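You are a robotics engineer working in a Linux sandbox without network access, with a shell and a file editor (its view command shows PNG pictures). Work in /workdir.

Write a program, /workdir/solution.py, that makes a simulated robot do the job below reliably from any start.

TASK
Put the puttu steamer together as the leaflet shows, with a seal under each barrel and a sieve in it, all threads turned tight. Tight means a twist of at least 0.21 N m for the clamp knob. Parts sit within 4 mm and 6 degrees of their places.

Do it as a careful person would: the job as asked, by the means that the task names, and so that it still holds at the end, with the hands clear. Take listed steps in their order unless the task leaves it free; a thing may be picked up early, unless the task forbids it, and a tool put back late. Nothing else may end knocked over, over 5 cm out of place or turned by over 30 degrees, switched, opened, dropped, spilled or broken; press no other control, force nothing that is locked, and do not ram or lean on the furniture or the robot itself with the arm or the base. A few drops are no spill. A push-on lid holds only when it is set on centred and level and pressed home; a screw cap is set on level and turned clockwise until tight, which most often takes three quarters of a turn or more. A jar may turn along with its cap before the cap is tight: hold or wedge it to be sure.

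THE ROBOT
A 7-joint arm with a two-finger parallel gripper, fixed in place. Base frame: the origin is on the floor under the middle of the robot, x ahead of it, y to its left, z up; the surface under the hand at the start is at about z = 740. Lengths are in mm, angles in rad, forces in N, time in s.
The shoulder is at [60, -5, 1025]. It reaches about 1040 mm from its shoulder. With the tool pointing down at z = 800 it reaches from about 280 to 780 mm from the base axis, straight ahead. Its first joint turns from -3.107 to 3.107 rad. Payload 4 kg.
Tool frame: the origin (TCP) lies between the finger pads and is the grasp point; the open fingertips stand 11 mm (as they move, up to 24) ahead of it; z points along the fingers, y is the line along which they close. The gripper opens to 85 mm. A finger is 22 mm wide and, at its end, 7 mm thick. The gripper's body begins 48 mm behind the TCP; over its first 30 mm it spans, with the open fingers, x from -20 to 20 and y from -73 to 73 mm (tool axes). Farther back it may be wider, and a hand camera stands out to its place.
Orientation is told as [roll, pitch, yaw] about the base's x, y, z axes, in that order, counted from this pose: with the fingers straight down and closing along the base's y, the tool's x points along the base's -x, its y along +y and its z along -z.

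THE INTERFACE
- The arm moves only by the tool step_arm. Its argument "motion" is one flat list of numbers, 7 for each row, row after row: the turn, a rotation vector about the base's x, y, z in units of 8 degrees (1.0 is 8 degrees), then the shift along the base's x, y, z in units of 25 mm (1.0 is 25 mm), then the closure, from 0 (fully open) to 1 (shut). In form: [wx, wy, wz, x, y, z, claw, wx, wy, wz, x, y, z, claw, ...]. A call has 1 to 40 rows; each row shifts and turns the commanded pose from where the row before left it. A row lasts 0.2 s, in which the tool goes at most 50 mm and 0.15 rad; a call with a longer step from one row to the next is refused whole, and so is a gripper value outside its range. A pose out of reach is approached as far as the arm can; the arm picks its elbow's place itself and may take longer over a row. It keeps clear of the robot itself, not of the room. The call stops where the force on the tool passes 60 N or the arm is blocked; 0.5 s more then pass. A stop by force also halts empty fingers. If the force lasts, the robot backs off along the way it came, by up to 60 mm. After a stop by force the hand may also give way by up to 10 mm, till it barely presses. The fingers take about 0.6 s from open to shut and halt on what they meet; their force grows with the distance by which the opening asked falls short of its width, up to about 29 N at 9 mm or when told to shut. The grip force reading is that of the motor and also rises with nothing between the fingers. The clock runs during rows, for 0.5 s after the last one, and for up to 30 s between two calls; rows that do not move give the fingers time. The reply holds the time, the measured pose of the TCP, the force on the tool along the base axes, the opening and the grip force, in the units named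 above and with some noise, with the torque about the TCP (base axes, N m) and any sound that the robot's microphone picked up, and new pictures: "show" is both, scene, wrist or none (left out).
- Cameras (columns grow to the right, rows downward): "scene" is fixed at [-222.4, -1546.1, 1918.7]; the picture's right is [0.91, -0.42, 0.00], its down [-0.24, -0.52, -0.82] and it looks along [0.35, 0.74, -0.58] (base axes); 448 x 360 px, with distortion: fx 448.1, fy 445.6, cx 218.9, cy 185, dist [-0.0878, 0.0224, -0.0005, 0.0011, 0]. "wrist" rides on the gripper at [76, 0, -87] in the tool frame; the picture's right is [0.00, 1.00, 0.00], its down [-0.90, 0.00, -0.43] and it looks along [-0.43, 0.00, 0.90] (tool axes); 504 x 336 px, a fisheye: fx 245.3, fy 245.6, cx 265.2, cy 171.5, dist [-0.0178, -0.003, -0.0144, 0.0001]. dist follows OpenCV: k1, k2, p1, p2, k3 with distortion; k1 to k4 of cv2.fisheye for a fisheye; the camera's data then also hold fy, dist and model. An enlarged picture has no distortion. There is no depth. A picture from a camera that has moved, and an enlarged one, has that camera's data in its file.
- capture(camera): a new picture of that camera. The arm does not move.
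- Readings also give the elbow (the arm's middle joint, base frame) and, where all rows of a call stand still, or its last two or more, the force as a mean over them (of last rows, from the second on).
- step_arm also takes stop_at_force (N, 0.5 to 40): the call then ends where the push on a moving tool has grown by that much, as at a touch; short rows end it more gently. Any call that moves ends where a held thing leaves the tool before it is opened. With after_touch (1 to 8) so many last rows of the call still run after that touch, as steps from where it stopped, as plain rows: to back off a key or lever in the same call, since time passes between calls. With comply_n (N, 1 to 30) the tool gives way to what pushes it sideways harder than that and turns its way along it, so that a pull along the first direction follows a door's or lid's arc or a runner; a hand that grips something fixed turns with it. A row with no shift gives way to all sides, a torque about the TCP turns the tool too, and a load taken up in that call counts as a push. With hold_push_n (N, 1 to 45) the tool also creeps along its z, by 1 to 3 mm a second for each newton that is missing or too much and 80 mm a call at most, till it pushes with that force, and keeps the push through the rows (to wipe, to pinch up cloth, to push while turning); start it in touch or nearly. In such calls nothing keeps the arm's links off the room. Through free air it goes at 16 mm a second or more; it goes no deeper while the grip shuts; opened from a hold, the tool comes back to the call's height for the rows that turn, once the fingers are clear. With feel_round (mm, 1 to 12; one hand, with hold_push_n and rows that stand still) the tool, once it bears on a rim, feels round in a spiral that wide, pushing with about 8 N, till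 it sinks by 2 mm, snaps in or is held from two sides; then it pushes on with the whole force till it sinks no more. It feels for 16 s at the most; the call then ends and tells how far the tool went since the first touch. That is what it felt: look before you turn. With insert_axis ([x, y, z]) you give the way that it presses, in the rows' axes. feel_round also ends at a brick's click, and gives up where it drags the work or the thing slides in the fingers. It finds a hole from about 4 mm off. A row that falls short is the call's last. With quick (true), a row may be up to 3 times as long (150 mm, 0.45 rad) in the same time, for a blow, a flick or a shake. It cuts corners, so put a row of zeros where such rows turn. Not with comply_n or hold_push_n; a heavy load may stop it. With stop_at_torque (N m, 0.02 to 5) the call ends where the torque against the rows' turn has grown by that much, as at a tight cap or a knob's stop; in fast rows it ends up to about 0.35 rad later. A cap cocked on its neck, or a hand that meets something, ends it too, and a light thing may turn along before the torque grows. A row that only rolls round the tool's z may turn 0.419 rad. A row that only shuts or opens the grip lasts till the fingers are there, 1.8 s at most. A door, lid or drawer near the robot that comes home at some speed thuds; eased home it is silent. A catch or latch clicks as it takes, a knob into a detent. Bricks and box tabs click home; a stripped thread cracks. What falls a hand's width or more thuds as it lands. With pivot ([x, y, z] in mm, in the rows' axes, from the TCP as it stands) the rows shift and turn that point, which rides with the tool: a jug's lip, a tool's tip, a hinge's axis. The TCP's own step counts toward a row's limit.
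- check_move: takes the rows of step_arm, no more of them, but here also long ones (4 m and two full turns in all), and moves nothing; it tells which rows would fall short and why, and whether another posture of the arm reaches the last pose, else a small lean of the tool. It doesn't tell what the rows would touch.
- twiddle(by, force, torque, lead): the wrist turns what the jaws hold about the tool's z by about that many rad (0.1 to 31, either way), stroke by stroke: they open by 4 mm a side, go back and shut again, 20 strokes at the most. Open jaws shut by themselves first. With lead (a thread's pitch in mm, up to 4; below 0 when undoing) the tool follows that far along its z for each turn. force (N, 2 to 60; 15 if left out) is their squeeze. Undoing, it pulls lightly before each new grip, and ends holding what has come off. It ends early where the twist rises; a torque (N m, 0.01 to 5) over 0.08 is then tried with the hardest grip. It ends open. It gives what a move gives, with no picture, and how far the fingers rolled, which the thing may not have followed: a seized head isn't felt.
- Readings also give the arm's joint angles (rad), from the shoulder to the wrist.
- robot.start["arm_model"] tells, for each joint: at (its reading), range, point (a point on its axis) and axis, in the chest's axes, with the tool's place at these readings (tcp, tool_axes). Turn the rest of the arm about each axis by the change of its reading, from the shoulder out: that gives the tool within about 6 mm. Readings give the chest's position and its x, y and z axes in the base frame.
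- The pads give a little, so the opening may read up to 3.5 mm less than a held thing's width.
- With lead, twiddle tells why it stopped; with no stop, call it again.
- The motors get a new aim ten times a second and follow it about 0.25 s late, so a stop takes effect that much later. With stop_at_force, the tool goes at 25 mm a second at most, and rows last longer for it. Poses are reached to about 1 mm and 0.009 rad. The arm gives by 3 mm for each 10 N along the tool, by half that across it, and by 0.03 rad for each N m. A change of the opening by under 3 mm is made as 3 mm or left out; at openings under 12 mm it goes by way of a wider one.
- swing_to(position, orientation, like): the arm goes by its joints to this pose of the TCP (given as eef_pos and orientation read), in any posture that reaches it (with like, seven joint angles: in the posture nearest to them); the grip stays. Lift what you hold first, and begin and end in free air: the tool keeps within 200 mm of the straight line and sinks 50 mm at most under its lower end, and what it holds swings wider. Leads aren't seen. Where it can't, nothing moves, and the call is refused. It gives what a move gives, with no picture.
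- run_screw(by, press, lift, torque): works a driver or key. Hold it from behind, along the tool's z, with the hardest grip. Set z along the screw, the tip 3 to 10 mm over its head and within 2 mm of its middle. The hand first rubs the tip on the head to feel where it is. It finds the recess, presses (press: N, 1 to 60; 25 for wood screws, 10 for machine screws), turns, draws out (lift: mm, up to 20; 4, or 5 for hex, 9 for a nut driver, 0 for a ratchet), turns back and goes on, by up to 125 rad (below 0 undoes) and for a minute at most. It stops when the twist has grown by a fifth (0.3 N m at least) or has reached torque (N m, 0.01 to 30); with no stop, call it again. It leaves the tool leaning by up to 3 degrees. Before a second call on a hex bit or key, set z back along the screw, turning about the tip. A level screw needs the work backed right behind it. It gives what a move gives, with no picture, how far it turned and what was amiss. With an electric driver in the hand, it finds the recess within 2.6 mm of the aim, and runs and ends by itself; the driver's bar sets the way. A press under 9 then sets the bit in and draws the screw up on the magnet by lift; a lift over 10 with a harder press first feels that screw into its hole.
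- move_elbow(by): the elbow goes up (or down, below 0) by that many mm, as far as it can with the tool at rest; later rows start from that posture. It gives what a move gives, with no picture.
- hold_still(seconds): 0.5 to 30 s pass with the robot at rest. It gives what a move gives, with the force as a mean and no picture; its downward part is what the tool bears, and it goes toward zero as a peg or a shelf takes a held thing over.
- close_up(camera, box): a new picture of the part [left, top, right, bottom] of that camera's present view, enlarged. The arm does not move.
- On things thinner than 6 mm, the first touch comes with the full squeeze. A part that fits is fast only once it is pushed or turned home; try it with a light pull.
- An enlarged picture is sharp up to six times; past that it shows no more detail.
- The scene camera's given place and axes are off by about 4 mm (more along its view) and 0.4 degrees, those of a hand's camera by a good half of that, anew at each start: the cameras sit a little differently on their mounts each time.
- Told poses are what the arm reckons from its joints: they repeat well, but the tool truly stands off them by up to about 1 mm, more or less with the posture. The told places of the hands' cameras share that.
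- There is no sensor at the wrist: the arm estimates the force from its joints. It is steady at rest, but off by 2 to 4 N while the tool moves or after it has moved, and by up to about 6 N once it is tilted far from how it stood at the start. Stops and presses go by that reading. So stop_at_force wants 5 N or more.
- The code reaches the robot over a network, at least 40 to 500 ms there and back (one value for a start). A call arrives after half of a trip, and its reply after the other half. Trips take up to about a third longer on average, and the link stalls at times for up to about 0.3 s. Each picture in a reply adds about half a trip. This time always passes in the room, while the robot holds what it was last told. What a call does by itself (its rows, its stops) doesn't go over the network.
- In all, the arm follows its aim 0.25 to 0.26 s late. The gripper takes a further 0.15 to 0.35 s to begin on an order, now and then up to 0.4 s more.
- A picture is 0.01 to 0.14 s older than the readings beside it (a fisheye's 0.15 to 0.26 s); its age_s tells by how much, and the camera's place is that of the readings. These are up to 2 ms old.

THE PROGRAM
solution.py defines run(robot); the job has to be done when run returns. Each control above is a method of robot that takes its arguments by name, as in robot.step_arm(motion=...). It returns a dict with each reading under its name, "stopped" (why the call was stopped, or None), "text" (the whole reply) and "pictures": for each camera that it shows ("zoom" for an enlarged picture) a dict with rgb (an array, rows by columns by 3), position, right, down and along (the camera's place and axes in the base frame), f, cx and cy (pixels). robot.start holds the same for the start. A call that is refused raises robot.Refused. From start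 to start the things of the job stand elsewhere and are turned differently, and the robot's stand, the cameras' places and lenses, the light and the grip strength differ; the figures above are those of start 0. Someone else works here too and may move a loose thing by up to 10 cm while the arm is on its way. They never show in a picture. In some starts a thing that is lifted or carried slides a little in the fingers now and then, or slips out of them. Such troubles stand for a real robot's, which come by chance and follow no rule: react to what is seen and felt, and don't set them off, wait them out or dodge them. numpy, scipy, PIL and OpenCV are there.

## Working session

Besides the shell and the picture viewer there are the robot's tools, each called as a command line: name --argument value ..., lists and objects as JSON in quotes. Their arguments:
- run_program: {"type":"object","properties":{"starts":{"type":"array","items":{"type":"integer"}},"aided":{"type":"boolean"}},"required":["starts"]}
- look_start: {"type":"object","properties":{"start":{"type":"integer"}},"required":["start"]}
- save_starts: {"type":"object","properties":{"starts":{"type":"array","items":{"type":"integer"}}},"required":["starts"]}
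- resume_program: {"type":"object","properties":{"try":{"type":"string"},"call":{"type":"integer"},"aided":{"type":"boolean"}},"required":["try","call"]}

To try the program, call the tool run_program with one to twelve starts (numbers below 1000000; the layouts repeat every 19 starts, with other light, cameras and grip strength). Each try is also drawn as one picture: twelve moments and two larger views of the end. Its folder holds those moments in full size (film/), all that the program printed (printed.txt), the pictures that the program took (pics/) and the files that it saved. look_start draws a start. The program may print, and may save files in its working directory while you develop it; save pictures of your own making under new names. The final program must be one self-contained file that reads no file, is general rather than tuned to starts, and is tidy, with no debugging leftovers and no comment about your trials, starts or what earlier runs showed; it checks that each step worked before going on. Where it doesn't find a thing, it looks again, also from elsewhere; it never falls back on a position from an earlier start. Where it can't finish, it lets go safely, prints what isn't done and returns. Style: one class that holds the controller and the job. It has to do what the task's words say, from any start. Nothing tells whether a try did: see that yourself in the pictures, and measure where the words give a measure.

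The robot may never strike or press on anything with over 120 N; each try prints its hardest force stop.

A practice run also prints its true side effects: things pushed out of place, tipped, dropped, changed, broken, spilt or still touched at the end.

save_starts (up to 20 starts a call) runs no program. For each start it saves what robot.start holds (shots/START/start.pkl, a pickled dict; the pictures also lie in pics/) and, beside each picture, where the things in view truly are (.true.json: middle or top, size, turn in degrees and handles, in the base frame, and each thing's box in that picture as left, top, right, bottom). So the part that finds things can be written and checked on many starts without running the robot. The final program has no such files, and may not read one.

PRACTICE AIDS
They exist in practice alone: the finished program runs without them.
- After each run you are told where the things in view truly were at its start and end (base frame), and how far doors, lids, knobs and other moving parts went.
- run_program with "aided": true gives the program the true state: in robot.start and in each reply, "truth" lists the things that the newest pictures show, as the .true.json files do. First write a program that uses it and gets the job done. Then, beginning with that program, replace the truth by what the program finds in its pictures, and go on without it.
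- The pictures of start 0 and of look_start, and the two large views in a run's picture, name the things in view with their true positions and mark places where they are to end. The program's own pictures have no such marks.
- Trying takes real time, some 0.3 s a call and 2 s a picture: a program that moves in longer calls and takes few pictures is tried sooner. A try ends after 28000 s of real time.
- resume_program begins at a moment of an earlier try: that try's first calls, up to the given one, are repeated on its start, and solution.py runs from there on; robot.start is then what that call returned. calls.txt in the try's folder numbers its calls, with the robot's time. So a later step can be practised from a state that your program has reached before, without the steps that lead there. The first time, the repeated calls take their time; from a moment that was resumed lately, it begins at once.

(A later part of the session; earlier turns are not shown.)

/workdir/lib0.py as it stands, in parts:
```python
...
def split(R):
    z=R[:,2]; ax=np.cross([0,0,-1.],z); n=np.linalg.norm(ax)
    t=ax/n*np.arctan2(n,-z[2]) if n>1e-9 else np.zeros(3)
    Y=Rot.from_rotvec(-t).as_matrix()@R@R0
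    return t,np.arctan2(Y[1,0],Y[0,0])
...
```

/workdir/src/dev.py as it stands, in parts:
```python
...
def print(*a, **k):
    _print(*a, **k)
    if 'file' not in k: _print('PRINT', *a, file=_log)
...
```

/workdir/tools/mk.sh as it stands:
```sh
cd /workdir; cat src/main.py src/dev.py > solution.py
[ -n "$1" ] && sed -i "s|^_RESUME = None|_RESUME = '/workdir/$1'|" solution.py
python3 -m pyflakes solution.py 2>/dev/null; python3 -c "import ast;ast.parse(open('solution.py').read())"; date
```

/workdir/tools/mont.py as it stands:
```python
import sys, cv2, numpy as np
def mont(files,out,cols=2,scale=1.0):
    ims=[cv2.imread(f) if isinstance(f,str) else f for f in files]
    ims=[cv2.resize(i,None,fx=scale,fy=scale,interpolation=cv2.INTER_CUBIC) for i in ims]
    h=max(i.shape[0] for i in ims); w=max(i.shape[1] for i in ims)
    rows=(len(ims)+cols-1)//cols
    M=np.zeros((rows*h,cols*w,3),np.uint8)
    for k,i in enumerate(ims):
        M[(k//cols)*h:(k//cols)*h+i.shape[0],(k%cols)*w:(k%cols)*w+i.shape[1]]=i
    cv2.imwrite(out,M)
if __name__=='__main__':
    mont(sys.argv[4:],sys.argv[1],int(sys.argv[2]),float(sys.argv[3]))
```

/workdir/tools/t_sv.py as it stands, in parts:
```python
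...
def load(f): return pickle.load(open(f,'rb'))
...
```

run_program --starts '[100,101,102,103,104,105,106,107,108,109]' --aided false

```text
start 100: the program ran to its end; ended at 1986 s after 1111 calls; force stops 0; side effects: none; picture: runs/042_start100/film.png
truly, at the start (base frame, mm): boiler gasket middle [572.0, -390.0, 744.0], turned 92.0 degrees; nozzle deck middle [511.0, 189.0, 755.0], turned -95.0 degrees; vent weight middle [336.0, 71.0, 756.0], turned 37.0 degrees; nozzle seal middle [318.0, 360.0, 744.0], turned 23.0 degrees; puttu barrel middle [404.0, 389.0, 808.0], turned 169.0 degrees; barrel sieve middle [340.0, -674.0, 792.0], turned -147.0 degrees; barrel lid middle [373.0, -321.0, 756.0], turned -91.0 degrees; nozzle seal middle [317.0, 159.0, 744.0], turned 49.0 degrees; puttu barrel middle [686.0, 369.0, 808.0], turned 0.0 degrees; barrel sieve middle [431.0, -417.0, 792.0], turned -76.0 degrees; barrel lid middle [676.0, -574.0, 756.0], turned -52.0 degrees; nozzle seal middle [315.0, 256.0, 744.0], turned -94.0 degrees; puttu barrel middle [567.0, 409.0, 808.0], turned -158.0 degrees; barrel sieve middle [383.0, -586.0, 792.0], turned -100.0 degrees; barrel lid middle [344.0, -468.0, 756.0], turned -54.0 degrees; clamp knob middle [638.0, -142.0, 751.0], turned 108.0 degrees
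truly, at the end (base frame, mm): boiler gasket middle [500.0, -119.0, 819.0], turned 75.0 degrees; nozzle deck middle [505.0, -130.0, 839.0], turned 29.0 degrees; vent weight middle [498.0, -119.0, 852.0], turned -7.0 degrees; nozzle seal middle [472.0, -71.0, 832.0], turned -40.0 degrees; puttu barrel middle [470.0, -165.0, 904.0], turned 99.0 degrees; barrel lid middle [470.0, -166.0, 975.0], turned -67.0 degrees; nozzle seal middle [470.0, -164.0, 832.0], turned 39.0 degrees; puttu barrel middle [472.0, -72.0, 904.0], turned -44.0 degrees; barrel lid middle [472.0, -72.0, 975.0], turned -19.0 degrees; nozzle seal middle [553.0, -118.0, 832.0], turned -155.0 degrees; puttu barrel middle [551.0, -119.0, 904.0], turned 150.0 degrees; barrel lid middle [552.0, -119.0, 975.0], turned -8.0 degrees; clamp knob middle [557.0, -21.0, 840.0], turned 105.0 degrees; clamp knob middle [555.0, -218.0, 840.0], turned 129.0 degrees; clamp knob middle [385.0, -118.0, 840.0], turned 77.0 degrees; puttu boiler middle [487.0, -119.0, 792.0], turned -90.0 degrees
the deck left the fingers
the deck had to be set upright
the deck is not where it was
the deck had to be set upright
the seal left the fingers
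the sieve left the fingers
the steamer is put together

start 101: the program ran to its end; ended at 1444 s after 815 calls; force stops 0; side effects: none; picture: runs/042_start101/film.png
truly, at the start (base frame, mm): boiler gasket middle [75.0, -812.0, 744.0], turned -150.0 degrees; nozzle deck middle [514.0, -225.0, 755.0], turned -135.0 degrees; vent weight middle [385.0, -5.0, 756.0], turned -88.0 degrees; nozzle seal middle [593.0, -9.0, 744.0], turned 130.0 degrees; puttu barrel middle [691.0, 50.0, 808.0], turned 152.0 degrees; barrel sieve middle [-129.0, -622.0, 792.0], turned 166.0 degrees; barrel lid middle [73.0, -461.0, 756.0], turned 175.0 degrees; nozzle seal middle [388.0, -115.0, 744.0], turned -156.0 degrees; puttu barrel middle [634.0, -115.0, 808.0], turned -8.0 degrees; barrel sieve middle [-43.0, -479.0, 792.0], turned 111.0 degrees; barrel lid middle [-206.0, -693.0, 756.0], turned 22.0 degrees; nozzle seal middle [452.0, -31.0, 744.0], turned -121.0 degrees; puttu barrel middle [755.0, -62.0, 808.0], turned 82.0 degrees; barrel sieve middle [283.0, -667.0, 792.0], turned -6.0 degrees; barrel lid middle [-85.0, -710.0, 756.0], turned -77.0 degrees; clamp knob middle [135.0, -520.0, 751.0], turned 110.0 degrees
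truly, at the end (base frame, mm): nozzle deck middle [312.0, -401.0, 839.0], turned 103.0 degrees; nozzle seal middle [315.0, -352.0, 832.0], turned 100.0 degrees; puttu barrel middle [335.0, -443.0, 904.0], turned 89.0 degrees; barrel lid middle [246.0, -415.0, 975.0], turned -163.0 degrees; nozzle seal middle [246.0, -417.0, 832.0], turned -160.0 degrees; puttu barrel middle [246.0, -416.0, 904.0], turned -62.0 degrees; barrel lid middle [313.0, -352.0, 975.0], turned 78.0 degrees; nozzle seal middle [335.0, -443.0, 832.0], turned -179.0 degrees; puttu barrel middle [314.0, -351.0, 904.0], turned 34.0 degrees; barrel lid middle [336.0, -443.0, 975.0], turned -33.0 degrees; clamp knob middle [266.0, -513.0, 840.0], turned 115.0 degrees; clamp knob middle [409.0, -376.0, 840.0], turned -24.0 degrees; clamp knob middle [220.0, -321.0, 840.0], turned -83.0 degrees; puttu boiler middle [290.0, -394.0, 792.0], turned -136.0 degrees
the fingers missed the knob
the steamer is put together

start 102: the program ran to its end; ended at 2601 s after 1309 calls; force stops 0; side effects: pt seal1 on the floor; picture: runs/042_start102/film.png
truly, at the start (base frame, mm): boiler gasket middle [457.0, -452.0, 744.0], turned 1.0 degrees; nozzle deck middle [461.0, 130.0, 755.0], turned -82.0 degrees; vent weight middle [272.0, -102.0, 756.0], turned 147.0 degrees; nozzle seal middle [263.0, 286.0, 744.0], turned -155.0 degrees; puttu barrel middle [273.0, 201.0, 808.0], turned -131.0 degrees; barrel sieve middle [483.0, -761.0, 792.0], turned 140.0 degrees; barrel lid middle [489.0, -613.0, 756.0], turned 44.0 degrees; nozzle seal middle [274.0, 44.0, 744.0], turned -105.0 degrees; puttu barrel middle [727.0, 159.0, 808.0], turned 115.0 degrees; barrel sieve middle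 [310.0, -638.0, 792.0], turned -172.0 degrees; barrel lid middle [343.0, -759.0, 756.0], turned -154.0 degrees; nozzle seal middle [437.0, 403.0, 744.0], turned -41.0 degrees; puttu barrel middle [588.0, 336.0, 808.0], turned -24.0 degrees; barrel sieve middle [739.0, -431.0, 792.0], turned 103.0 degrees; barrel lid middle [269.0, -488.0, 756.0], turned -61.0 degrees; clamp knob middle [253.0, -305.0, 751.0], turned 69.0 degrees
truly, at the end (base frame, mm): boiler gasket middle [454.0, -170.0, 819.0], turned -4.0 degrees; nozzle deck middle [461.0, -158.0, 839.0], turned 148.0 degrees; vent weight middle [454.0, -170.0, 852.0], turned -85.0 degrees; nozzle seal middle [425.0, -215.0, 832.0], turned 175.0 degrees; puttu barrel middle [273.0, 201.0, 808.0], turned -131.0 degrees; barrel sieve middle [483.0, -761.0, 792.0], turned 140.0 degrees; barrel lid middle [489.0, -613.0, 756.0], turned 44.0 degrees; puttu barrel middle [727.0, 159.0, 808.0], turned 115.0 degrees; barrel sieve middle [310.0, -638.0, 792.0], turned -172.0 degrees; barrel lid middle [343.0, -759.0, 756.0], turned -154.0 degrees; nozzle seal middle [508.0, -172.0, 832.0], turned -114.0 degrees; puttu barrel middle [588.0, 336.0, 808.0], turned -24.0 degrees; barrel sieve middle [739.0, -431.0, 792.0], turned 103.0 degrees; barrel lid middle [269.0, -488.0, 756.0], turned -61.0 degrees; clamp knob middle [508.0, -270.0, 840.0], turned 79.0 degrees; clamp knob middle [340.0, -166.0, 840.0], turned -178.0 degrees
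the weight is not where it was
the seal left the fingers
no seal is to be seen
the fingers missed the seal
the fingers met something on their way to the seal
the fingers missed the seal
the fingers met something on their way to the seal
the fingers missed the seal
the fingers missed the seal
the fingers met something on their way to the seal
the fingers met something on their way to the seal
the fingers missed the seal
no way on after 10 tries
not done: 1 x seal, 3 x lid, 3 x sieve, 3 x barrel

start 103: the program ran to its end; ended at 1391 s after 763 calls; force stops 0; side effects: none; picture: runs/042_start103/film.png
truly, at the start (base frame, mm): boiler gasket middle [508.0, -284.0, 744.0], turned -86.0 degrees; nozzle deck middle [493.0, 245.0, 755.0], turned -90.0 degrees; vent weight middle [241.0, 186.0, 756.0], turned -46.0 degrees; nozzle seal middle [268.0, 112.0, 744.0], turned 106.0 degrees; puttu barrel middle [331.0, 383.0, 808.0], turned -85.0 degrees; barrel sieve middle [602.0, -524.0, 792.0], turned -108.0 degrees; barrel lid middle [380.0, -463.0, 756.0], turned 41.0 degrees; nozzle seal middle [306.0, 204.0, 744.0], turned -79.0 degrees; puttu barrel middle [519.0, 540.0, 808.0], turned -133.0 degrees; barrel sieve middle [525.0, -442.0, 792.0], turned 37.0 degrees; barrel lid middle [279.0, -544.0, 756.0], turned -173.0 degrees; nozzle seal middle [336.0, 520.0, 744.0], turned -166.0 degrees; puttu barrel middle [524.0, 423.0, 808.0], turned 9.0 degrees; barrel sieve middle [762.0, -405.0, 792.0], turned 45.0 degrees; barrel lid middle [488.0, -571.0, 756.0], turned 6.0 degrees; clamp knob middle [265.0, -154.0, 751.0], turned -78.0 degrees
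truly, at the end (base frame, mm): nozzle deck middle [439.0, -21.0, 839.0], turned -92.0 degrees; vent weight middle [454.0, -22.0, 852.0], turned -117.0 degrees; nozzle seal middle [424.0, -67.0, 832.0], turned 98.0 degrees; puttu barrel middle [424.0, -67.0, 904.0], turned -150.0 degrees; barrel lid middle [424.0, -66.0, 975.0], turned 86.0 degrees; nozzle seal middle [507.0, -23.0, 832.0], turned -124.0 degrees; puttu barrel middle [427.0, 27.0, 904.0], turned -179.0 degrees; barrel lid middle [507.0, -23.0, 975.0], turned -108.0 degrees; nozzle seal middle [427.0, 26.0, 832.0], turned 134.0 degrees; puttu barrel middle [507.0, -23.0, 904.0], turned -37.0 degrees; barrel lid middle [427.0, 27.0, 975.0], turned 62.0 degrees; clamp knob middle [506.0, -122.0, 840.0], turned -71.0 degrees; clamp knob middle [513.0, 75.0, 840.0], turned 179.0 degrees; clamp knob middle [339.0, -17.0, 840.0], turned 70.0 degrees; puttu boiler middle [441.0, -21.0, 792.0], turned -92.0 degrees
the steamer is put together

start 104: the program ran to its end; ended at 1527 s after 798 calls; force stops 0; side effects: none; picture: runs/042_start104/film.png
truly, at the start (base frame, mm): boiler gasket middle [456.0, -381.0, 744.0], turned 5.0 degrees; nozzle deck middle [476.0, 155.0, 755.0], turned -90.0 degrees; vent weight middle [267.0, -236.0, 756.0], turned -1.0 degrees; nozzle seal middle [267.0, 79.0, 744.0], turned 177.0 degrees; puttu barrel middle [611.0, 347.0, 808.0], turned 88.0 degrees; barrel sieve middle [497.0, -582.0, 792.0], turned 28.0 degrees; barrel lid middle [241.0, -402.0, 756.0], turned 6.0 degrees; nozzle seal middle [403.0, 448.0, 744.0], turned 94.0 degrees; puttu barrel middle [669.0, 193.0, 808.0], turned -150.0 degrees; barrel sieve middle [582.0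, -646.0, 792.0], turned -87.0 degrees; barrel lid middle [283.0, -562.0, 756.0], turned 18.0 degrees; nozzle seal middle [375.0, 348.0, 744.0], turned 108.0 degrees; puttu barrel middle [657.0, 98.0, 808.0], turned 104.0 degrees; barrel sieve middle [378.0, -545.0, 792.0], turned -1.0 degrees; barrel lid middle [266.0, -709.0, 756.0], turned -159.0 degrees; clamp knob middle [284.0, -171.0, 751.0], turned -157.0 degrees
truly, at the end (base frame, mm): boiler gasket middle [448.0, -119.0, 819.0], turned -4.0 degrees; nozzle deck middle [455.0, -109.0, 839.0], turned 149.0 degrees; vent weight middle [448.0, -120.0, 852.0], turned 22.0 degrees; nozzle seal middle [420.0, -167.0, 832.0], turned 94.0 degrees; puttu barrel middle [422.0, -72.0, 904.0], turned 45.0 degrees; barrel lid middle [420.0, -167.0, 975.0], turned 47.0 degrees; nozzle seal middle [422.0, -73.0, 832.0], turned 31.0 degrees; puttu barrel middle [501.0, -121.0, 904.0], turned 176.0 degrees; barrel lid middle [501.0, -121.0, 975.0], turned 70.0 degrees; nozzle seal middle [502.0, -121.0, 832.0], turned 43.0 degrees; puttu barrel middle [419.0, -166.0, 904.0], turned 69.0 degrees; barrel lid middle [422.0, -72.0, 975.0], turned -97.0 degrees; clamp knob middle [502.0, -219.0, 840.0], turned -74.0 degrees; clamp knob middle [333.0, -117.0, 840.0], turned -175.0 degrees; clamp knob middle [506.0, -22.0, 840.0], turned 148.0 degrees; puttu boiler middle [435.0, -119.0, 792.0], turned -91.0 degrees
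the steamer is put together

start 105: the program ran to its end; ended at 2055 s after 1011 calls; force stops 0; side effects: none; picture: runs/042_start105/film.png
truly, at the start (base frame, mm): boiler gasket middle [490.0, -371.0, 744.0], turned -94.0 degrees; nozzle deck middle [465.0, 158.0, 755.0], turned -89.0 degrees; vent weight middle [222.0, -229.0, 756.0], turned 80.0 degrees; nozzle seal middle [289.0, 67.0, 744.0], turned -17.0 degrees; puttu barrel middle [667.0, 352.0, 808.0], turned -179.0 degrees; barrel sieve middle [741.0, -438.0, 792.0], turned -82.0 degrees; barrel lid middle [334.0, -440.0, 756.0], turned 148.0 degrees; nozzle seal middle [267.0, 191.0, 744.0], turned -14.0 degrees; puttu barrel middle [399.0, 361.0, 808.0], turned 84.0 degrees; barrel sieve middle [654.0, -628.0, 792.0], turned 135.0 degrees; barrel lid middle [259.0, -648.0, 756.0], turned -20.0 degrees; nozzle seal middle [273.0, 316.0, 744.0], turned 13.0 degrees; puttu barrel middle [632.0, -20.0, 808.0], turned 122.0 degrees; barrel sieve middle [541.0, -561.0, 792.0], turned 54.0 degrees; barrel lid middle [378.0, -629.0, 756.0], turned -14.0 degrees; clamp knob middle [306.0, -541.0, 751.0], turned -67.0 degrees
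truly, at the end (base frame, mm): boiler gasket middle [456.0, -125.0, 819.0], turned -20.0 degrees; nozzle deck middle [462.0, -112.0, 839.0], turned 151.0 degrees; vent weight middle [456.0, -124.0, 852.0], turned 110.0 degrees; nozzle seal middle [429.0, -172.0, 832.0], turned -4.0 degrees; puttu barrel middle [426.0, -77.0, 904.0], turned 138.0 degrees; barrel lid middle [429.0, -171.0, 975.0], turned -179.0 degrees; nozzle seal middle [509.0, -123.0, 832.0], turned -71.0 degrees; puttu barrel middle [429.0, -171.0, 904.0], turned 12.0 degrees; barrel lid middle [508.0, -124.0, 975.0], turned 38.0 degrees; nozzle seal middle [428.0, -78.0, 832.0], turned -53.0 degrees; puttu barrel middle [508.0, -123.0, 904.0], turned 108.0 degrees; barrel lid middle [426.0, -77.0, 975.0], turned 36.0 degrees; clamp knob middle [514.0, -223.0, 840.0], turned -40.0 degrees; clamp knob middle [511.0, -25.0, 840.0], turned -91.0 degrees; clamp knob middle [341.0, -127.0, 840.0], turned -102.0 degrees; puttu boiler middle [443.0, -125.0, 792.0], turned -89.0 degrees
the gasket left the fingers
the gasket left the fingers
the gasket left the fingers
the gasket left the fingers
the gasket had to be set upright
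the steamer is put together

start 106: the program ran to its end; ended at 1628 s after 884 calls; force stops 0; side effects: none; picture: runs/042_start106/film.png
truly, at the start (base frame, mm): boiler gasket middle [683.0, -392.0, 744.0], turned 74.0 degrees; nozzle deck middle [476.0, 205.0, 755.0], turned -90.0 degrees; vent weight middle [325.0, -282.0, 756.0], turned 29.0 degrees; nozzle seal middle [304.0, 146.0, 744.0], turned 148.0 degrees; puttu barrel middle [389.0, 486.0, 808.0], turned -103.0 degrees; barrel sieve middle [294.0, -552.0, 792.0], turned 178.0 degrees; barrel lid middle [245.0, -365.0, 756.0], turned 62.0 degrees; nozzle seal middle [361.0, 386.0, 744.0], turned 34.0 degrees; puttu barrel middle [686.0, 380.0, 808.0], turned 109.0 degrees; barrel sieve middle [409.0, -459.0, 792.0], turned -42.0 degrees; barrel lid middle [475.0, -601.0, 756.0], turned 70.0 degrees; nozzle seal middle [292.0, 267.0, 744.0], turned 149.0 degrees; puttu barrel middle [480.0, 382.0, 808.0], turned 3.0 degrees; barrel sieve middle [486.0, -494.0, 792.0], turned 12.0 degrees; barrel lid middle [412.0, -333.0, 756.0], turned 93.0 degrees; clamp knob middle [325.0, -334.0, 751.0], turned 125.0 degrees
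truly, at the end (base frame, mm): boiler gasket middle [475.0, -72.0, 819.0], turned 17.0 degrees; nozzle deck middle [461.0, -71.0, 839.0], turned -95.0 degrees; vent weight middle [476.0, -72.0, 852.0], turned 43.0 degrees; nozzle seal middle [444.0, -116.0, 832.0], turned 141.0 degrees; puttu barrel middle [528.0, -77.0, 904.0], turned -169.0 degrees; barrel lid middle [444.0, -116.0, 975.0], turned 108.0 degrees; nozzle seal middle [453.0, -22.0, 832.0], turned -73.0 degrees; puttu barrel middle [452.0, -22.0, 904.0], turned 73.0 degrees; barrel lid middle [452.0, -23.0, 975.0], turned 121.0 degrees; nozzle seal middle [530.0, -76.0, 832.0], turned 89.0 degrees; puttu barrel middle [444.0, -116.0, 904.0], turned -56.0 degrees; barrel lid middle [528.0, -77.0, 975.0], turned 127.0 degrees; clamp knob middle [523.0, -174.0, 840.0], turned 157.0 degrees; clamp knob middle [362.0, -61.0, 840.0], turned 41.0 degrees; clamp knob middle [540.0, 22.0, 840.0], turned 71.0 degrees; puttu boiler middle [463.0, -70.0, 792.0], turned -95.0 degrees
the gasket is not where it was
stopped in row 1: the held thing left the tool; the commanded pose is now the measured one
the steamer is put together

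start 107: the program ran to its end; ended at 1455 s after 790 calls; force stops 0; side effects: none; picture: runs/042_start107/film.png
truly, at the start (base frame, mm): boiler gasket middle [181.0, -604.0, 744.0], turned -145.0 degrees; nozzle deck middle [642.0, -230.0, 755.0], turned -135.0 degrees; vent weight middle [453.0, -165.0, 756.0], turned 15.0 degrees; nozzle seal middle [511.0, -123.0, 744.0], turned -65.0 degrees; puttu barrel middle [623.0, 76.0, 808.0], turned -127.0 degrees; barrel sieve middle [75.0, -849.0, 792.0], turned -128.0 degrees; barrel lid middle [53.0, -495.0, 756.0], turned -165.0 degrees; nozzle seal middle [391.0, -101.0, 744.0], turned 47.0 degrees; puttu barrel middle [726.0, 48.0, 808.0], turned -155.0 degrees; barrel sieve middle [170.0, -840.0, 792.0], turned 16.0 degrees; barrel lid middle [-62.0, -551.0, 756.0], turned -79.0 degrees; nozzle seal middle [576.0, -37.0, 744.0], turned 96.0 degrees; puttu barrel middle [877.0, -174.0, 808.0], turned -108.0 degrees; barrel sieve middle [-27.0, -631.0, 792.0], turned -36.0 degrees; barrel lid middle [7.0, -726.0, 756.0], turned -67.0 degrees; clamp knob middle [110.0, -382.0, 751.0], turned 111.0 degrees
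truly, at the end (base frame, mm): boiler gasket middle [377.0, -405.0, 819.0], turned -76.0 degrees; nozzle deck middle [368.0, -395.0, 839.0], turned -136.0 degrees; nozzle seal middle [415.0, -445.0, 832.0], turned -100.0 degrees; puttu barrel middle [324.0, -418.0, 904.0], turned 168.0 degrees; barrel lid middle [325.0, -418.0, 975.0], turned -132.0 degrees; nozzle seal middle [325.0, -418.0, 832.0], turned 43.0 degrees; puttu barrel middle [414.0, -444.0, 904.0], turned 149.0 degrees; barrel lid middle [415.0, -445.0, 975.0], turned -28.0 degrees; nozzle seal middle [393.0, -353.0, 832.0], turned 23.0 degrees; puttu barrel middle [392.0, -353.0, 904.0], turned -143.0 degrees; barrel lid middle [392.0, -352.0, 975.0], turned -19.0 degrees; clamp knob middle [344.0, -515.0, 840.0], turned 92.0 degrees; clamp knob middle [297.0, -323.0, 840.0], turned -55.0 degrees; clamp knob middle [487.0, -378.0, 840.0], turned -103.0 degrees; puttu boiler middle [368.0, -396.0, 792.0], turned -136.0 degrees
the steamer is put together

start 108: the program ran to its end; ended at 1333 s after 777 calls; force stops 0; side effects: none; picture: runs/042_start108/film.png
truly, at the start (base frame, mm): boiler gasket middle [488.0, -376.0, 744.0], turned -89.0 degrees; nozzle deck middle [423.0, 154.0, 755.0], turned -86.0 degrees; vent weight middle [269.0, -143.0, 756.0], turned -37.0 degrees; nozzle seal middle [244.0, 6.0, 744.0], turned 72.0 degrees; puttu barrel middle [377.0, 325.0, 808.0], turned -91.0 degrees; barrel sieve middle [513.0, -538.0, 792.0], turned 89.0 degrees; barrel lid middle [380.0, -537.0, 756.0], turned 146.0 degrees; nozzle seal middle [249.0, 227.0, 744.0], turned -93.0 degrees; puttu barrel middle [529.0, 408.0, 808.0], turned -23.0 degrees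; barrel sieve middle [305.0, -414.0, 792.0], turned 9.0 degrees; barrel lid middle [439.0, -677.0, 756.0], turned 54.0 degrees; nozzle seal middle [289.0, 383.0, 744.0], turned 136.0 degrees; puttu barrel middle [414.0, 404.0, 808.0], turned -13.0 degrees; barrel sieve middle [657.0, -421.0, 792.0], turned 26.0 degrees; barrel lid middle [308.0, -689.0, 756.0], turned -48.0 degrees; clamp knob middle [270.0, -480.0, 751.0], turned 32.0 degrees
truly, at the end (base frame, mm): boiler gasket middle [451.0, -127.0, 819.0], turned -111.0 degrees; nozzle deck middle [459.0, -116.0, 839.0], turned 145.0 degrees; vent weight middle [452.0, -127.0, 852.0], turned -43.0 degrees; nozzle seal middle [420.0, -172.0, 832.0], turned 149.0 degrees; puttu barrel middle [420.0, -171.0, 904.0], turned -163.0 degrees; barrel lid middle [420.0, -170.0, 975.0], turned 180.0 degrees; nozzle seal middle [506.0, -131.0, 832.0], turned -161.0 degrees; puttu barrel middle [428.0, -78.0, 904.0], turned -76.0 degrees; barrel lid middle [429.0, -78.0, 975.0], turned 102.0 degrees; nozzle seal middle [428.0, -78.0, 832.0], turned 64.0 degrees; puttu barrel middle [505.0, -132.0, 904.0], turned -78.0 degrees; barrel lid middle [504.0, -131.0, 975.0], turned 5.0 degrees; clamp knob middle [515.0, -34.0, 840.0], turned 84.0 degrees; clamp knob middle [337.0, -118.0, 840.0], turned 17.0 degrees; clamp knob middle [499.0, -231.0, 840.0], turned -99.0 degrees; puttu boiler middle [439.0, -127.0, 792.0], turned -95.0 degrees
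the steamer is put together

start 109: the program ran to its end; ended at 2391 s after 1125 calls; force stops 0; side effects: none; picture: runs/042_start109/film.png
truly, at the start (base frame, mm): boiler gasket middle [601.0, -406.0, 744.0], turned -95.0 degrees; nozzle deck middle [584.0, 158.0, 755.0], turned -95.0 degrees; vent weight middle [634.0, -62.0, 756.0], turned 136.0 degrees; nozzle seal middle [310.0, -140.0, 744.0], turned -165.0 degrees; puttu barrel middle [632.0, 367.0, 808.0], turned -43.0 degrees; barrel sieve middle [753.0, -522.0, 792.0], turned 82.0 degrees; barrel lid middle [414.0, -488.0, 756.0], turned -137.0 degrees; nozzle seal middle [323.0, 89.0, 744.0], turned 179.0 degrees; puttu barrel middle [325.0, 436.0, 808.0], turned -179.0 degrees; barrel sieve middle [354.0, -314.0, 792.0], turned -172.0 degrees; barrel lid middle [502.0, -641.0, 756.0], turned 13.0 degrees; nozzle seal middle [283.0, 350.0, 744.0], turned -169.0 degrees; puttu barrel middle [373.0, 282.0, 808.0], turned 37.0 degrees; barrel sieve middle [645.0, -560.0, 792.0], turned -154.0 degrees; barrel lid middle [302.0, -610.0, 756.0], turned 151.0 degrees; clamp knob middle [318.0, -252.0, 751.0], turned 56.0 degrees
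truly, at the end (base frame, mm): nozzle deck middle [507.0, -111.0, 839.0], turned 148.0 degrees; vent weight middle [500.0, -122.0, 852.0], turned -19.0 degrees; nozzle seal middle [553.0, -125.0, 832.0], turned -149.0 degrees; puttu barrel middle [474.0, -74.0, 904.0], turned -86.0 degrees; barrel lid middle [471.0, -168.0, 975.0], turned -105.0 degrees; nozzle seal middle [472.0, -168.0, 832.0], turned -171.0 degrees; puttu barrel middle [470.0, -168.0, 904.0], turned 100.0 degrees; barrel lid middle [474.0, -74.0, 975.0], turned 58.0 degrees; nozzle seal middle [475.0, -74.0, 832.0], turned 84.0 degrees; puttu barrel middle [553.0, -124.0, 904.0], turned -21.0 degrees; barrel lid middle [553.0, -124.0, 975.0], turned -160.0 degrees; clamp knob middle [386.0, -119.0, 840.0], turned 7.0 degrees; clamp knob middle [553.0, -224.0, 840.0], turned -172.0 degrees; clamp knob middle [560.0, -26.0, 840.0], turned -23.0 degrees; puttu boiler middle [488.0, -123.0, 792.0], turned -92.0 degrees
the weight left the fingers
the weight had to be set upright
the weight left the fingers
the weight had to be set upright
the weight had to be set upright
the barrel does not go into its place
the lid left the fingers
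the steamer is put together
```

```bash
cd /workdir; cmp solution.py src/main.py && echo same; ls runs/042_start102; ls runs/042_start102/pics | wc -l; head -5 runs/042_start102/calls.txt | cut -c1-300; grep -n -i "left the tool\|thud\|sound\|stopped" runs/042_start102/calls.txt | cut -c1-250 | head -30
```

```text
same
calls.txt
film
film.png
pics
printed.txt
solution.py
572
1 5.7 s step_arm
2 6.0 s capture
3 7.7 s step_arm
4 8.0 s capture
5 10.6 s step_arm
```

View /workdir/runs/042_start102/film.png

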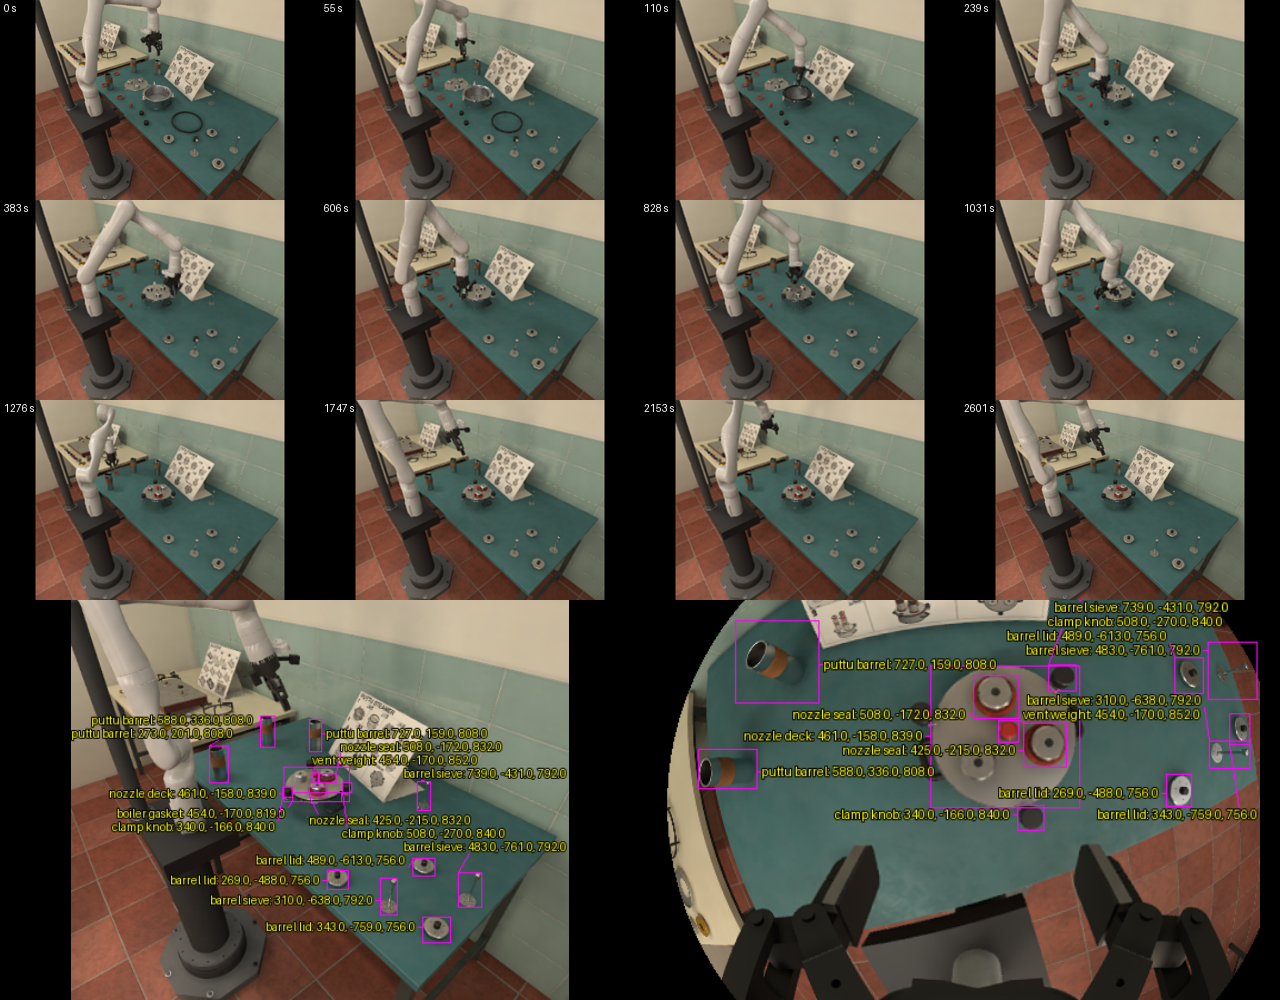

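```bash
cd /workdir/runs/042_start102; ls film; ls pics | grep -v json | tr '\n' ' ' | cut -c1-5000; awk '$2>780 && $2<1000' calls.txt | awk '{printf "%s:%s:%s ",$1,$2,$4}'
```

```text
00_0s.png
01_55s.png
02_110s.png
03_239s.png
04_383s.png
05_606s.png
06_828s.png
07_1031s.png
08_1276s.png
09_1747s.png
10_2153s.png
11_2601s.png
000_scene.png 000_wrist.png 003_wrist.png 005_wrist.png 007_wrist.png 010_wrist.png 013_wrist.png 015_wrist.png 018_wrist.png 025_wrist.png 028_zoom.png 030_zoom.png 033_zoom.png 036_zoom.png 038_zoom.png 041_zoom.png 049_zoom.png 052_zoom.png 056_zoom.png 064_wrist.png 065_wrist.png 074_zoom.png 076_zoom.png 080_zoom.png 087_wrist.png 096_zoom.png 1001_wrist.png 1008_wrist.png 100_zoom.png 1010_wrist.png 1012_wrist.png 1014_wrist.png 1016_wrist.png 1018_zoom.png 1027_wrist.png 1029_wrist.png 1031_wrist.png 1033_wrist.png 1035_wrist.png 1037_wrist.png 1039_wrist.png 1041_wrist.png 1043_wrist.png 1045_wrist.png 1047_wrist.png 1049_wrist.png 1051_wrist.png 1058_wrist.png 1060_wrist.png 1062_wrist.png 1064_wrist.png 1070_zoom.png 107_zoom.png 1081_wrist.png 1083_wrist.png 1089_wrist.png 108_zoom.png 1091_wrist.png 1093_wrist.png 1095_wrist.png 1101_wrist.png 1103_wrist.png 1105_wrist.png 1108_wrist.png 1110_wrist.png 1112_wrist.png 1114_wrist.png 1120_wrist.png 1126_wrist.png 1128_wrist.png 1136_wrist.png 1138_wrist.png 1144_zoom.png 1155_wrist.png 1157_wrist.png 1162_wrist.png 1164_wrist.png 1166_wrist.png 1168_wrist.png 1170_wrist.png 1172_wrist.png 1176_wrist.png 1178_wrist.png 1180_wrist.png 1182_wrist.png 1184_wrist.png 1186_wrist.png 1188_wrist.png 1190_wrist.png 1194_wrist.png 1196_wrist.png 1202_wrist.png 1204_wrist.png 1212_wrist.png 1215_wrist.png 1221_zoom.png 1230_wrist.png 1232_wrist.png 1238_wrist.png 1240_wrist.png 1242_wrist.png 1244_wrist.png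 1250_wrist.png 1252_wrist.png 1254_wrist.png 1256_wrist.png 1258_wrist.png 1260_wrist.png 1262_wrist.png 1268_wrist.png 1270_wrist.png 1272_wrist.png 1274_wrist.png 1281_wrist.png 1283_wrist.png 1291_wrist.png 1293_wrist.png 1299_zoom.png 1308_wrist.png 1310_wrist.png 1316_wrist.png 1318_wrist.png 1320_wrist.png 1322_wrist.png 1324_wrist.png 1326_wrist.png 1330_wrist.png 1332_wrist.png 1334_wrist.png 1336_wrist.png 1338_wrist.png 1340_wrist.png 1343_wrist.png 1345_wrist.png 1347_wrist.png 1353_wrist.png 1355_wrist.png 1361_wrist.png 1363_wrist.png 1369_zoom.png 1380_wrist.png 158_zoom.png 166_zoom.png 172_zoom.png 173_zoom.png 221_zoom.png 224_zoom.png 231_zoom.png 232_zoom.png 278_zoom.png 280_zoom.png 283_zoom.png 368_zoom.png 371_zoom.png 433_zoom.png 436_zoom.png 510_zoom.png 514_zoom.png 535_zoom.png 538_zoom.png 558_zoom.png 561_zoom.png 583_zoom.png 591_zoom.png 596_wrist.png 598_wrist.png 600_wrist.png 602_wrist.png 604_wrist.png 606_wrist.png 608_wrist.png 610_wrist.png 612_wrist.png 615_wrist.png 617_wrist.png 619_zoom.png 622_zoom.png 628_zoom.png 629_zoom.png 636_zoom.png 639_zoom.png 650_wrist.png 652_wrist.png 658_wrist.png 660_wrist.png 662_wrist.png 664_wrist.png 670_wrist.png 672_wrist.png 675_wrist.png 677_wrist.png 679_wrist.png 681_wrist.png 683_wrist.png 689_wrist.png 695_wrist.png 697_wrist.png 706_wrist.png 708_wrist.png 714_zoom.png 717_zoom.png 723_zoom.png 724_zoom.png 735_zoom.png 741_zoom.png 742_zoom.png 754_wrist.png 756_wrist.png 762_wrist.png 764_wrist.png 766_wrist.png 768_wrist.png 775_wrist.png 777_wrist.png 779_wrist.png 781_wrist.png 783_wrist.png 785_wrist.png 787_wrist.png 793_wrist.png 801_wrist.png 803_wrist.png 812_wrist.png 814_wrist.png 820_zoom.png 831_wrist.png 833_wrist.png 839_wrist.png 841_wrist.png 843_wrist.png 846_wrist.png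 848_wrist.png 850_wrist.png 854_wrist.png 856_wrist.png 858_wrist.png 860_wrist.png 862_wrist.png 864_wrist.png 866_wrist.png 868_wrist.png 870_wrist.png 876_wrist.png 878_wrist.png 885_wrist.png 887_wrist.png 893_zoom.png 902_wrist.png 904_wrist.png 908_wrist.png 910_wrist.png 912_wrist.png 914_wrist.png 916_wrist.png 918_wrist.png 922_wrist.png 924_wrist.png 926_wrist.png 929_wrist.png 931_wrist.png 933_wrist.png 935_wrist.png 937_wrist.png 939_wrist.png 941_wrist.png 943_wrist.png 945_wrist.png 947_wrist.png 949_wrist.png 951_zoom.png 963_wrist.png 965_wrist.png 967_wrist.png 969_wrist.png 971_wrist.png 973_wrist.png 975_wrist.png 977_wrist.png 981_wrist.png 983_wrist.png 985_wrist.png 987_wrist.png 989_wrist.png 991_wrist.png 993_wrist.png 995_wrist.png 
389:780.4:step_arm 390:782.6:step_arm 391:783.6:step_arm 392:784.6:step_arm 393:785.5:step_arm 394:786.5:step_arm 395:787.5:step_arm 396:788.5:step_arm 397:789.5:step_arm 398:790.5:step_arm 399:791.9:step_arm 400:792.8:step_arm 401:793.8:step_arm 402:794.8:step_arm 403:795.8:step_arm 404:796.7:step_arm 405:797.7:step_arm 406:798.7:step_arm 407:799.7:step_arm 408:800.7:step_arm 409:801.7:step_arm 410:802.7:step_arm 411:803.7:step_arm 412:804.6:step_arm 413:805.6:step_arm 414:806.6:step_arm 415:807.6:step_arm 416:808.6:step_arm 417:809.6:step_arm 418:810.5:step_arm 419:811.5:step_arm 420:812.6:step_arm 421:813.6:step_arm 422:814.5:step_arm 423:815.6:step_arm 424:816.6:step_arm 425:817.6:step_arm 426:818.5:step_arm 427:819.6:step_arm 428:820.5:step_arm 429:821.5:step_arm 430:822.5:step_arm 431:823.5:step_arm 432:824.5:step_arm 433:825.5:step_arm 434:826.5:step_arm 435:828.2:step_arm 436:829.2:step_arm 437:830.2:step_arm 438:831.2:step_arm 439:832.2:step_arm 440:833.2:step_arm 441:834.3:step_arm 442:836.4:step_arm 443:837.8:step_arm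 444:842.8:step_arm 445:844.1:step_arm 446:845.2:step_arm 447:846.7:step_arm 448:848.2:step_arm 449:850.3:step_arm 450:852.0:swing_to 451:853.1:step_arm 452:854.8:swing_to 453:856.0:step_arm 454:857.8:swing_to 455:858.9:step_arm 456:860.7:swing_to 457:861.9:step_arm 458:863.5:swing_to 459:868.9:step_arm 460:869.2:close_up 461:870.8:step_arm 462:876.7:step_arm 463:877.0:close_up 464:878.5:step_arm 465:880.7:step_arm 466:881.7:step_arm 467:882.8:step_arm 468:883.8:step_arm 469:884.8:step_arm 470:885.8:step_arm 471:886.8:step_arm 472:887.8:step_arm 473:888.8:step_arm 474:890.1:step_arm 475:891.1:step_arm 476:892.1:step_arm 477:893.1:step_arm 478:894.1:step_arm 479:895.0:step_arm 480:896.0:step_arm 481:897.4:step_arm 482:899.0:step_arm 483:902.9:step_arm 484:903.1:close_up 485:904.8:step_arm 486:910.5:step_arm 487:910.8:close_up 488:912.3:step_arm 489:914.5:step_arm 490:915.5:step_arm 491:916.5:step_arm 492:917.5:step_arm 493:918.4:step_arm 494:919.4:step_arm 495:920.4:step_arm 496:921.4:step_arm 497:922.5:step_arm 498:923.9:step_arm 499:924.8:step_arm 500:925.8:step_arm 501:926.8:step_arm 502:927.8:step_arm 503:929.0:step_arm 504:930.6:step_arm 505:934.7:step_arm 506:935.0:close_up 507:936.6:step_arm 508:943.0:step_arm 509:943.3:close_up 510:945.0:step_arm 511:947.1:step_arm 512:948.1:step_arm 513:949.1:step_arm 514:950.1:step_arm 515:951.1:step_arm 516:952.1:step_arm 517:953.1:step_arm 518:954.1:step_arm 519:955.0:step_arm 520:956.4:step_arm 521:957.4:step_arm 522:958.4:step_arm 523:959.4:step_arm 524:960.4:step_arm 525:961.4:step_arm 526:962.4:step_arm 527:963.4:step_arm 528:964.8:step_arm 529:966.4:step_arm 530:970.2:step_arm 531:970.5:close_up 532:972.1:step_arm 533:973.9:step_arm 534:976.1:swing_to 535:977.2:step_arm 536:978.6:swing_to 537:982.0:step_arm 538:982.3:close_up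 539:983.6:step_arm 540:985.4:step_arm 541:986.8:step_arm 542:990.0:step_arm 543:990.3:capture 544:993.4:step_arm 545:993.7:capture 546:996.8:step_arm 547:997.0:capture 
```

```bash
cd /workdir/runs/042_start102/pics; python3 ../../../tools/mont.py /workdir/v/m.png 4 0.75 636_zoom.png 639_zoom.png 650_wrist.png 652_wrist.png 658_wrist.png 660_wrist.png 662_wrist.png 664_wrist.png 670_wrist.png 672_wrist.png 675_wrist.png 677_wrist.png; python3 - <<'EOF'
import json
for n in '636_zoom 639_zoom 650_wrist 714_zoom 717_zoom 723_zoom 724_zoom 735_zoom 741_zoom 742_zoom 754_wrist'.split():
    d=json.load(open(n+'.json')); print(n,{k:d[k] for k in d if k in('position','age_s')})
EOF
sed -n '575,610p' ../calls.txt | awk '{printf "%s:%s:%s ",$1,$2,$4}'
```

```text
636_zoom {'position': [520.5, -197.4, 1018.3], 'age_s': 0.225}
639_zoom {'position': [329.7, 104.1, 897.9], 'age_s': 0.195}
650_wrist {'position': [421.3, -116.4, 1219.7], 'age_s': 0.194}
714_zoom {'position': [480.4, -180.4, 1111.3], 'age_s': 0.222}
717_zoom {'position': [287.5, 365.6, 896.9], 'age_s': 0.201}
723_zoom {'position': [459.3, -175.7, 991.8], 'age_s': 0.214}
724_zoom {'position': [459.3, -175.7, 991.9], 'age_s': 0.196}
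735_zoom {'position': [473.2, 476.3, 897.3], 'age_s': 0.223}
741_zoom {'position': [561.5, -164.2, 1000.9], 'age_s': 0.226}
742_zoom {'position': [561.5, -164.2, 1000.9], 'age_s': 0.194}
754_wrist {'position': [421.9, -116.6, 1218.8], 'age_s': 0.2}
575:1064.5:close_up 576:1066.0:step_arm 577:1067.4:step_arm 578:1071.4:step_arm 579:1073.2:step_arm 580:1074.8:step_arm 581:1077.5:step_arm 582:1077.8:close_up 583:1079.2:step_arm 584:1084.1:step_arm 585:1084.4:close_up 586:1086.0:step_arm 587:1087.8:step_arm 588:1089.2:step_arm 589:1090.8:step_arm 590:1095.0:step_arm 591:1096.4:step_arm 592:1097.8:step_arm 593:1098.9:step_arm 594:1102.7:step_arm 595:1103.0:capture 596:1106.1:step_arm 597:1106.4:capture 598:1107.8:step_arm 599:1109.8:swing_to 600:1111.0:step_arm 601:1112.6:swing_to 602:1115.7:step_arm 603:1115.9:capture 604:1120.1:step_arm 605:1120.3:capture 606:1124.5:step_arm 607:1124.7:capture 608:1128.9:step_arm 609:1129.1:capture 610:1130.5:step_arm 
```

View /workdir/v/m.png

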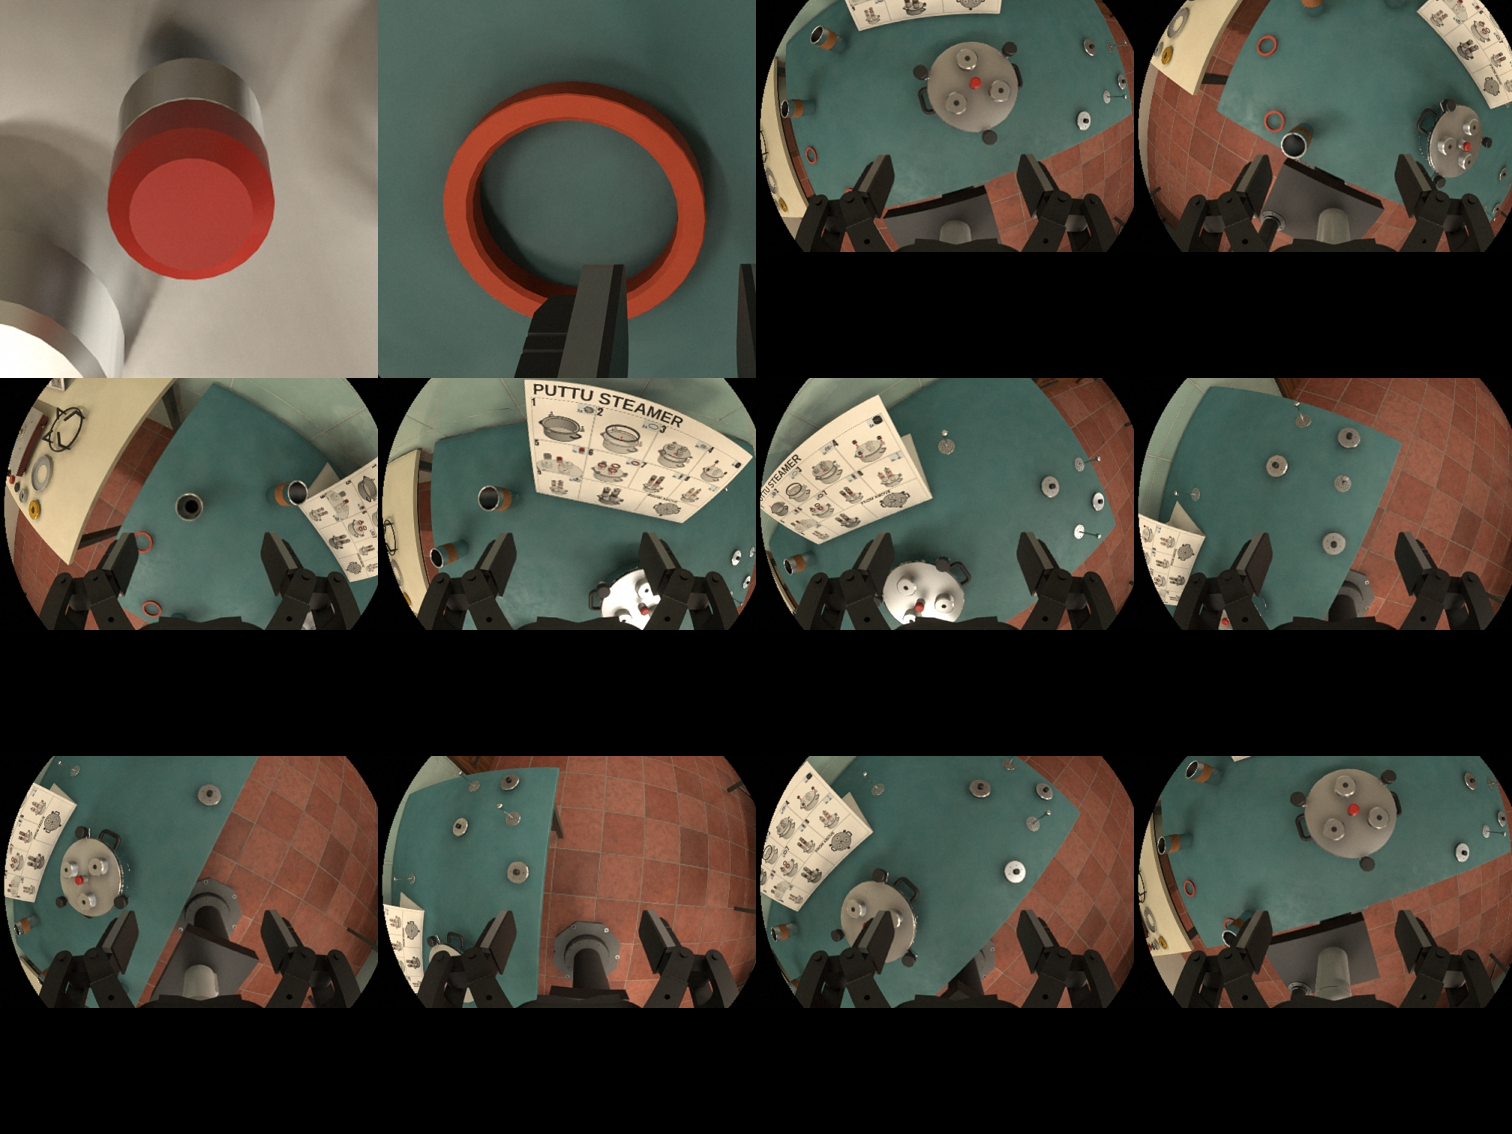

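```bash
cd /workdir; cp src/main.py src/main_v8.py; bash tools/mk.sh; cat tools/show.sh
```

```text
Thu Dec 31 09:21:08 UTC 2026
show () 
{ 
    awk -v a=$2 -v b=$3 '{ if (match($0,/#[0-9]+/)) n=substr($0,RSTART+1,RLENGTH-1)+0; if(n>=a && n<=b) print }' runs/${R:-029}_start$1/log.txt | cut -c1-260
}
key () { awk -v a=$2 -v b=$3 '{ if (match($0,/#[0-9]+/)) n=substr($0,RSTART+1,RLENGTH-1)+0; if(n>=a && n<=b) print }' runs/${R:-029}_start$1/log.txt | grep -v "^  #" | cut -c1-${W:-200}; }
calls () { show $1 $2 $3 | sed "s/\['mean force[^]]*\]'\]//" | cut -c1-${W:-200}; }
```

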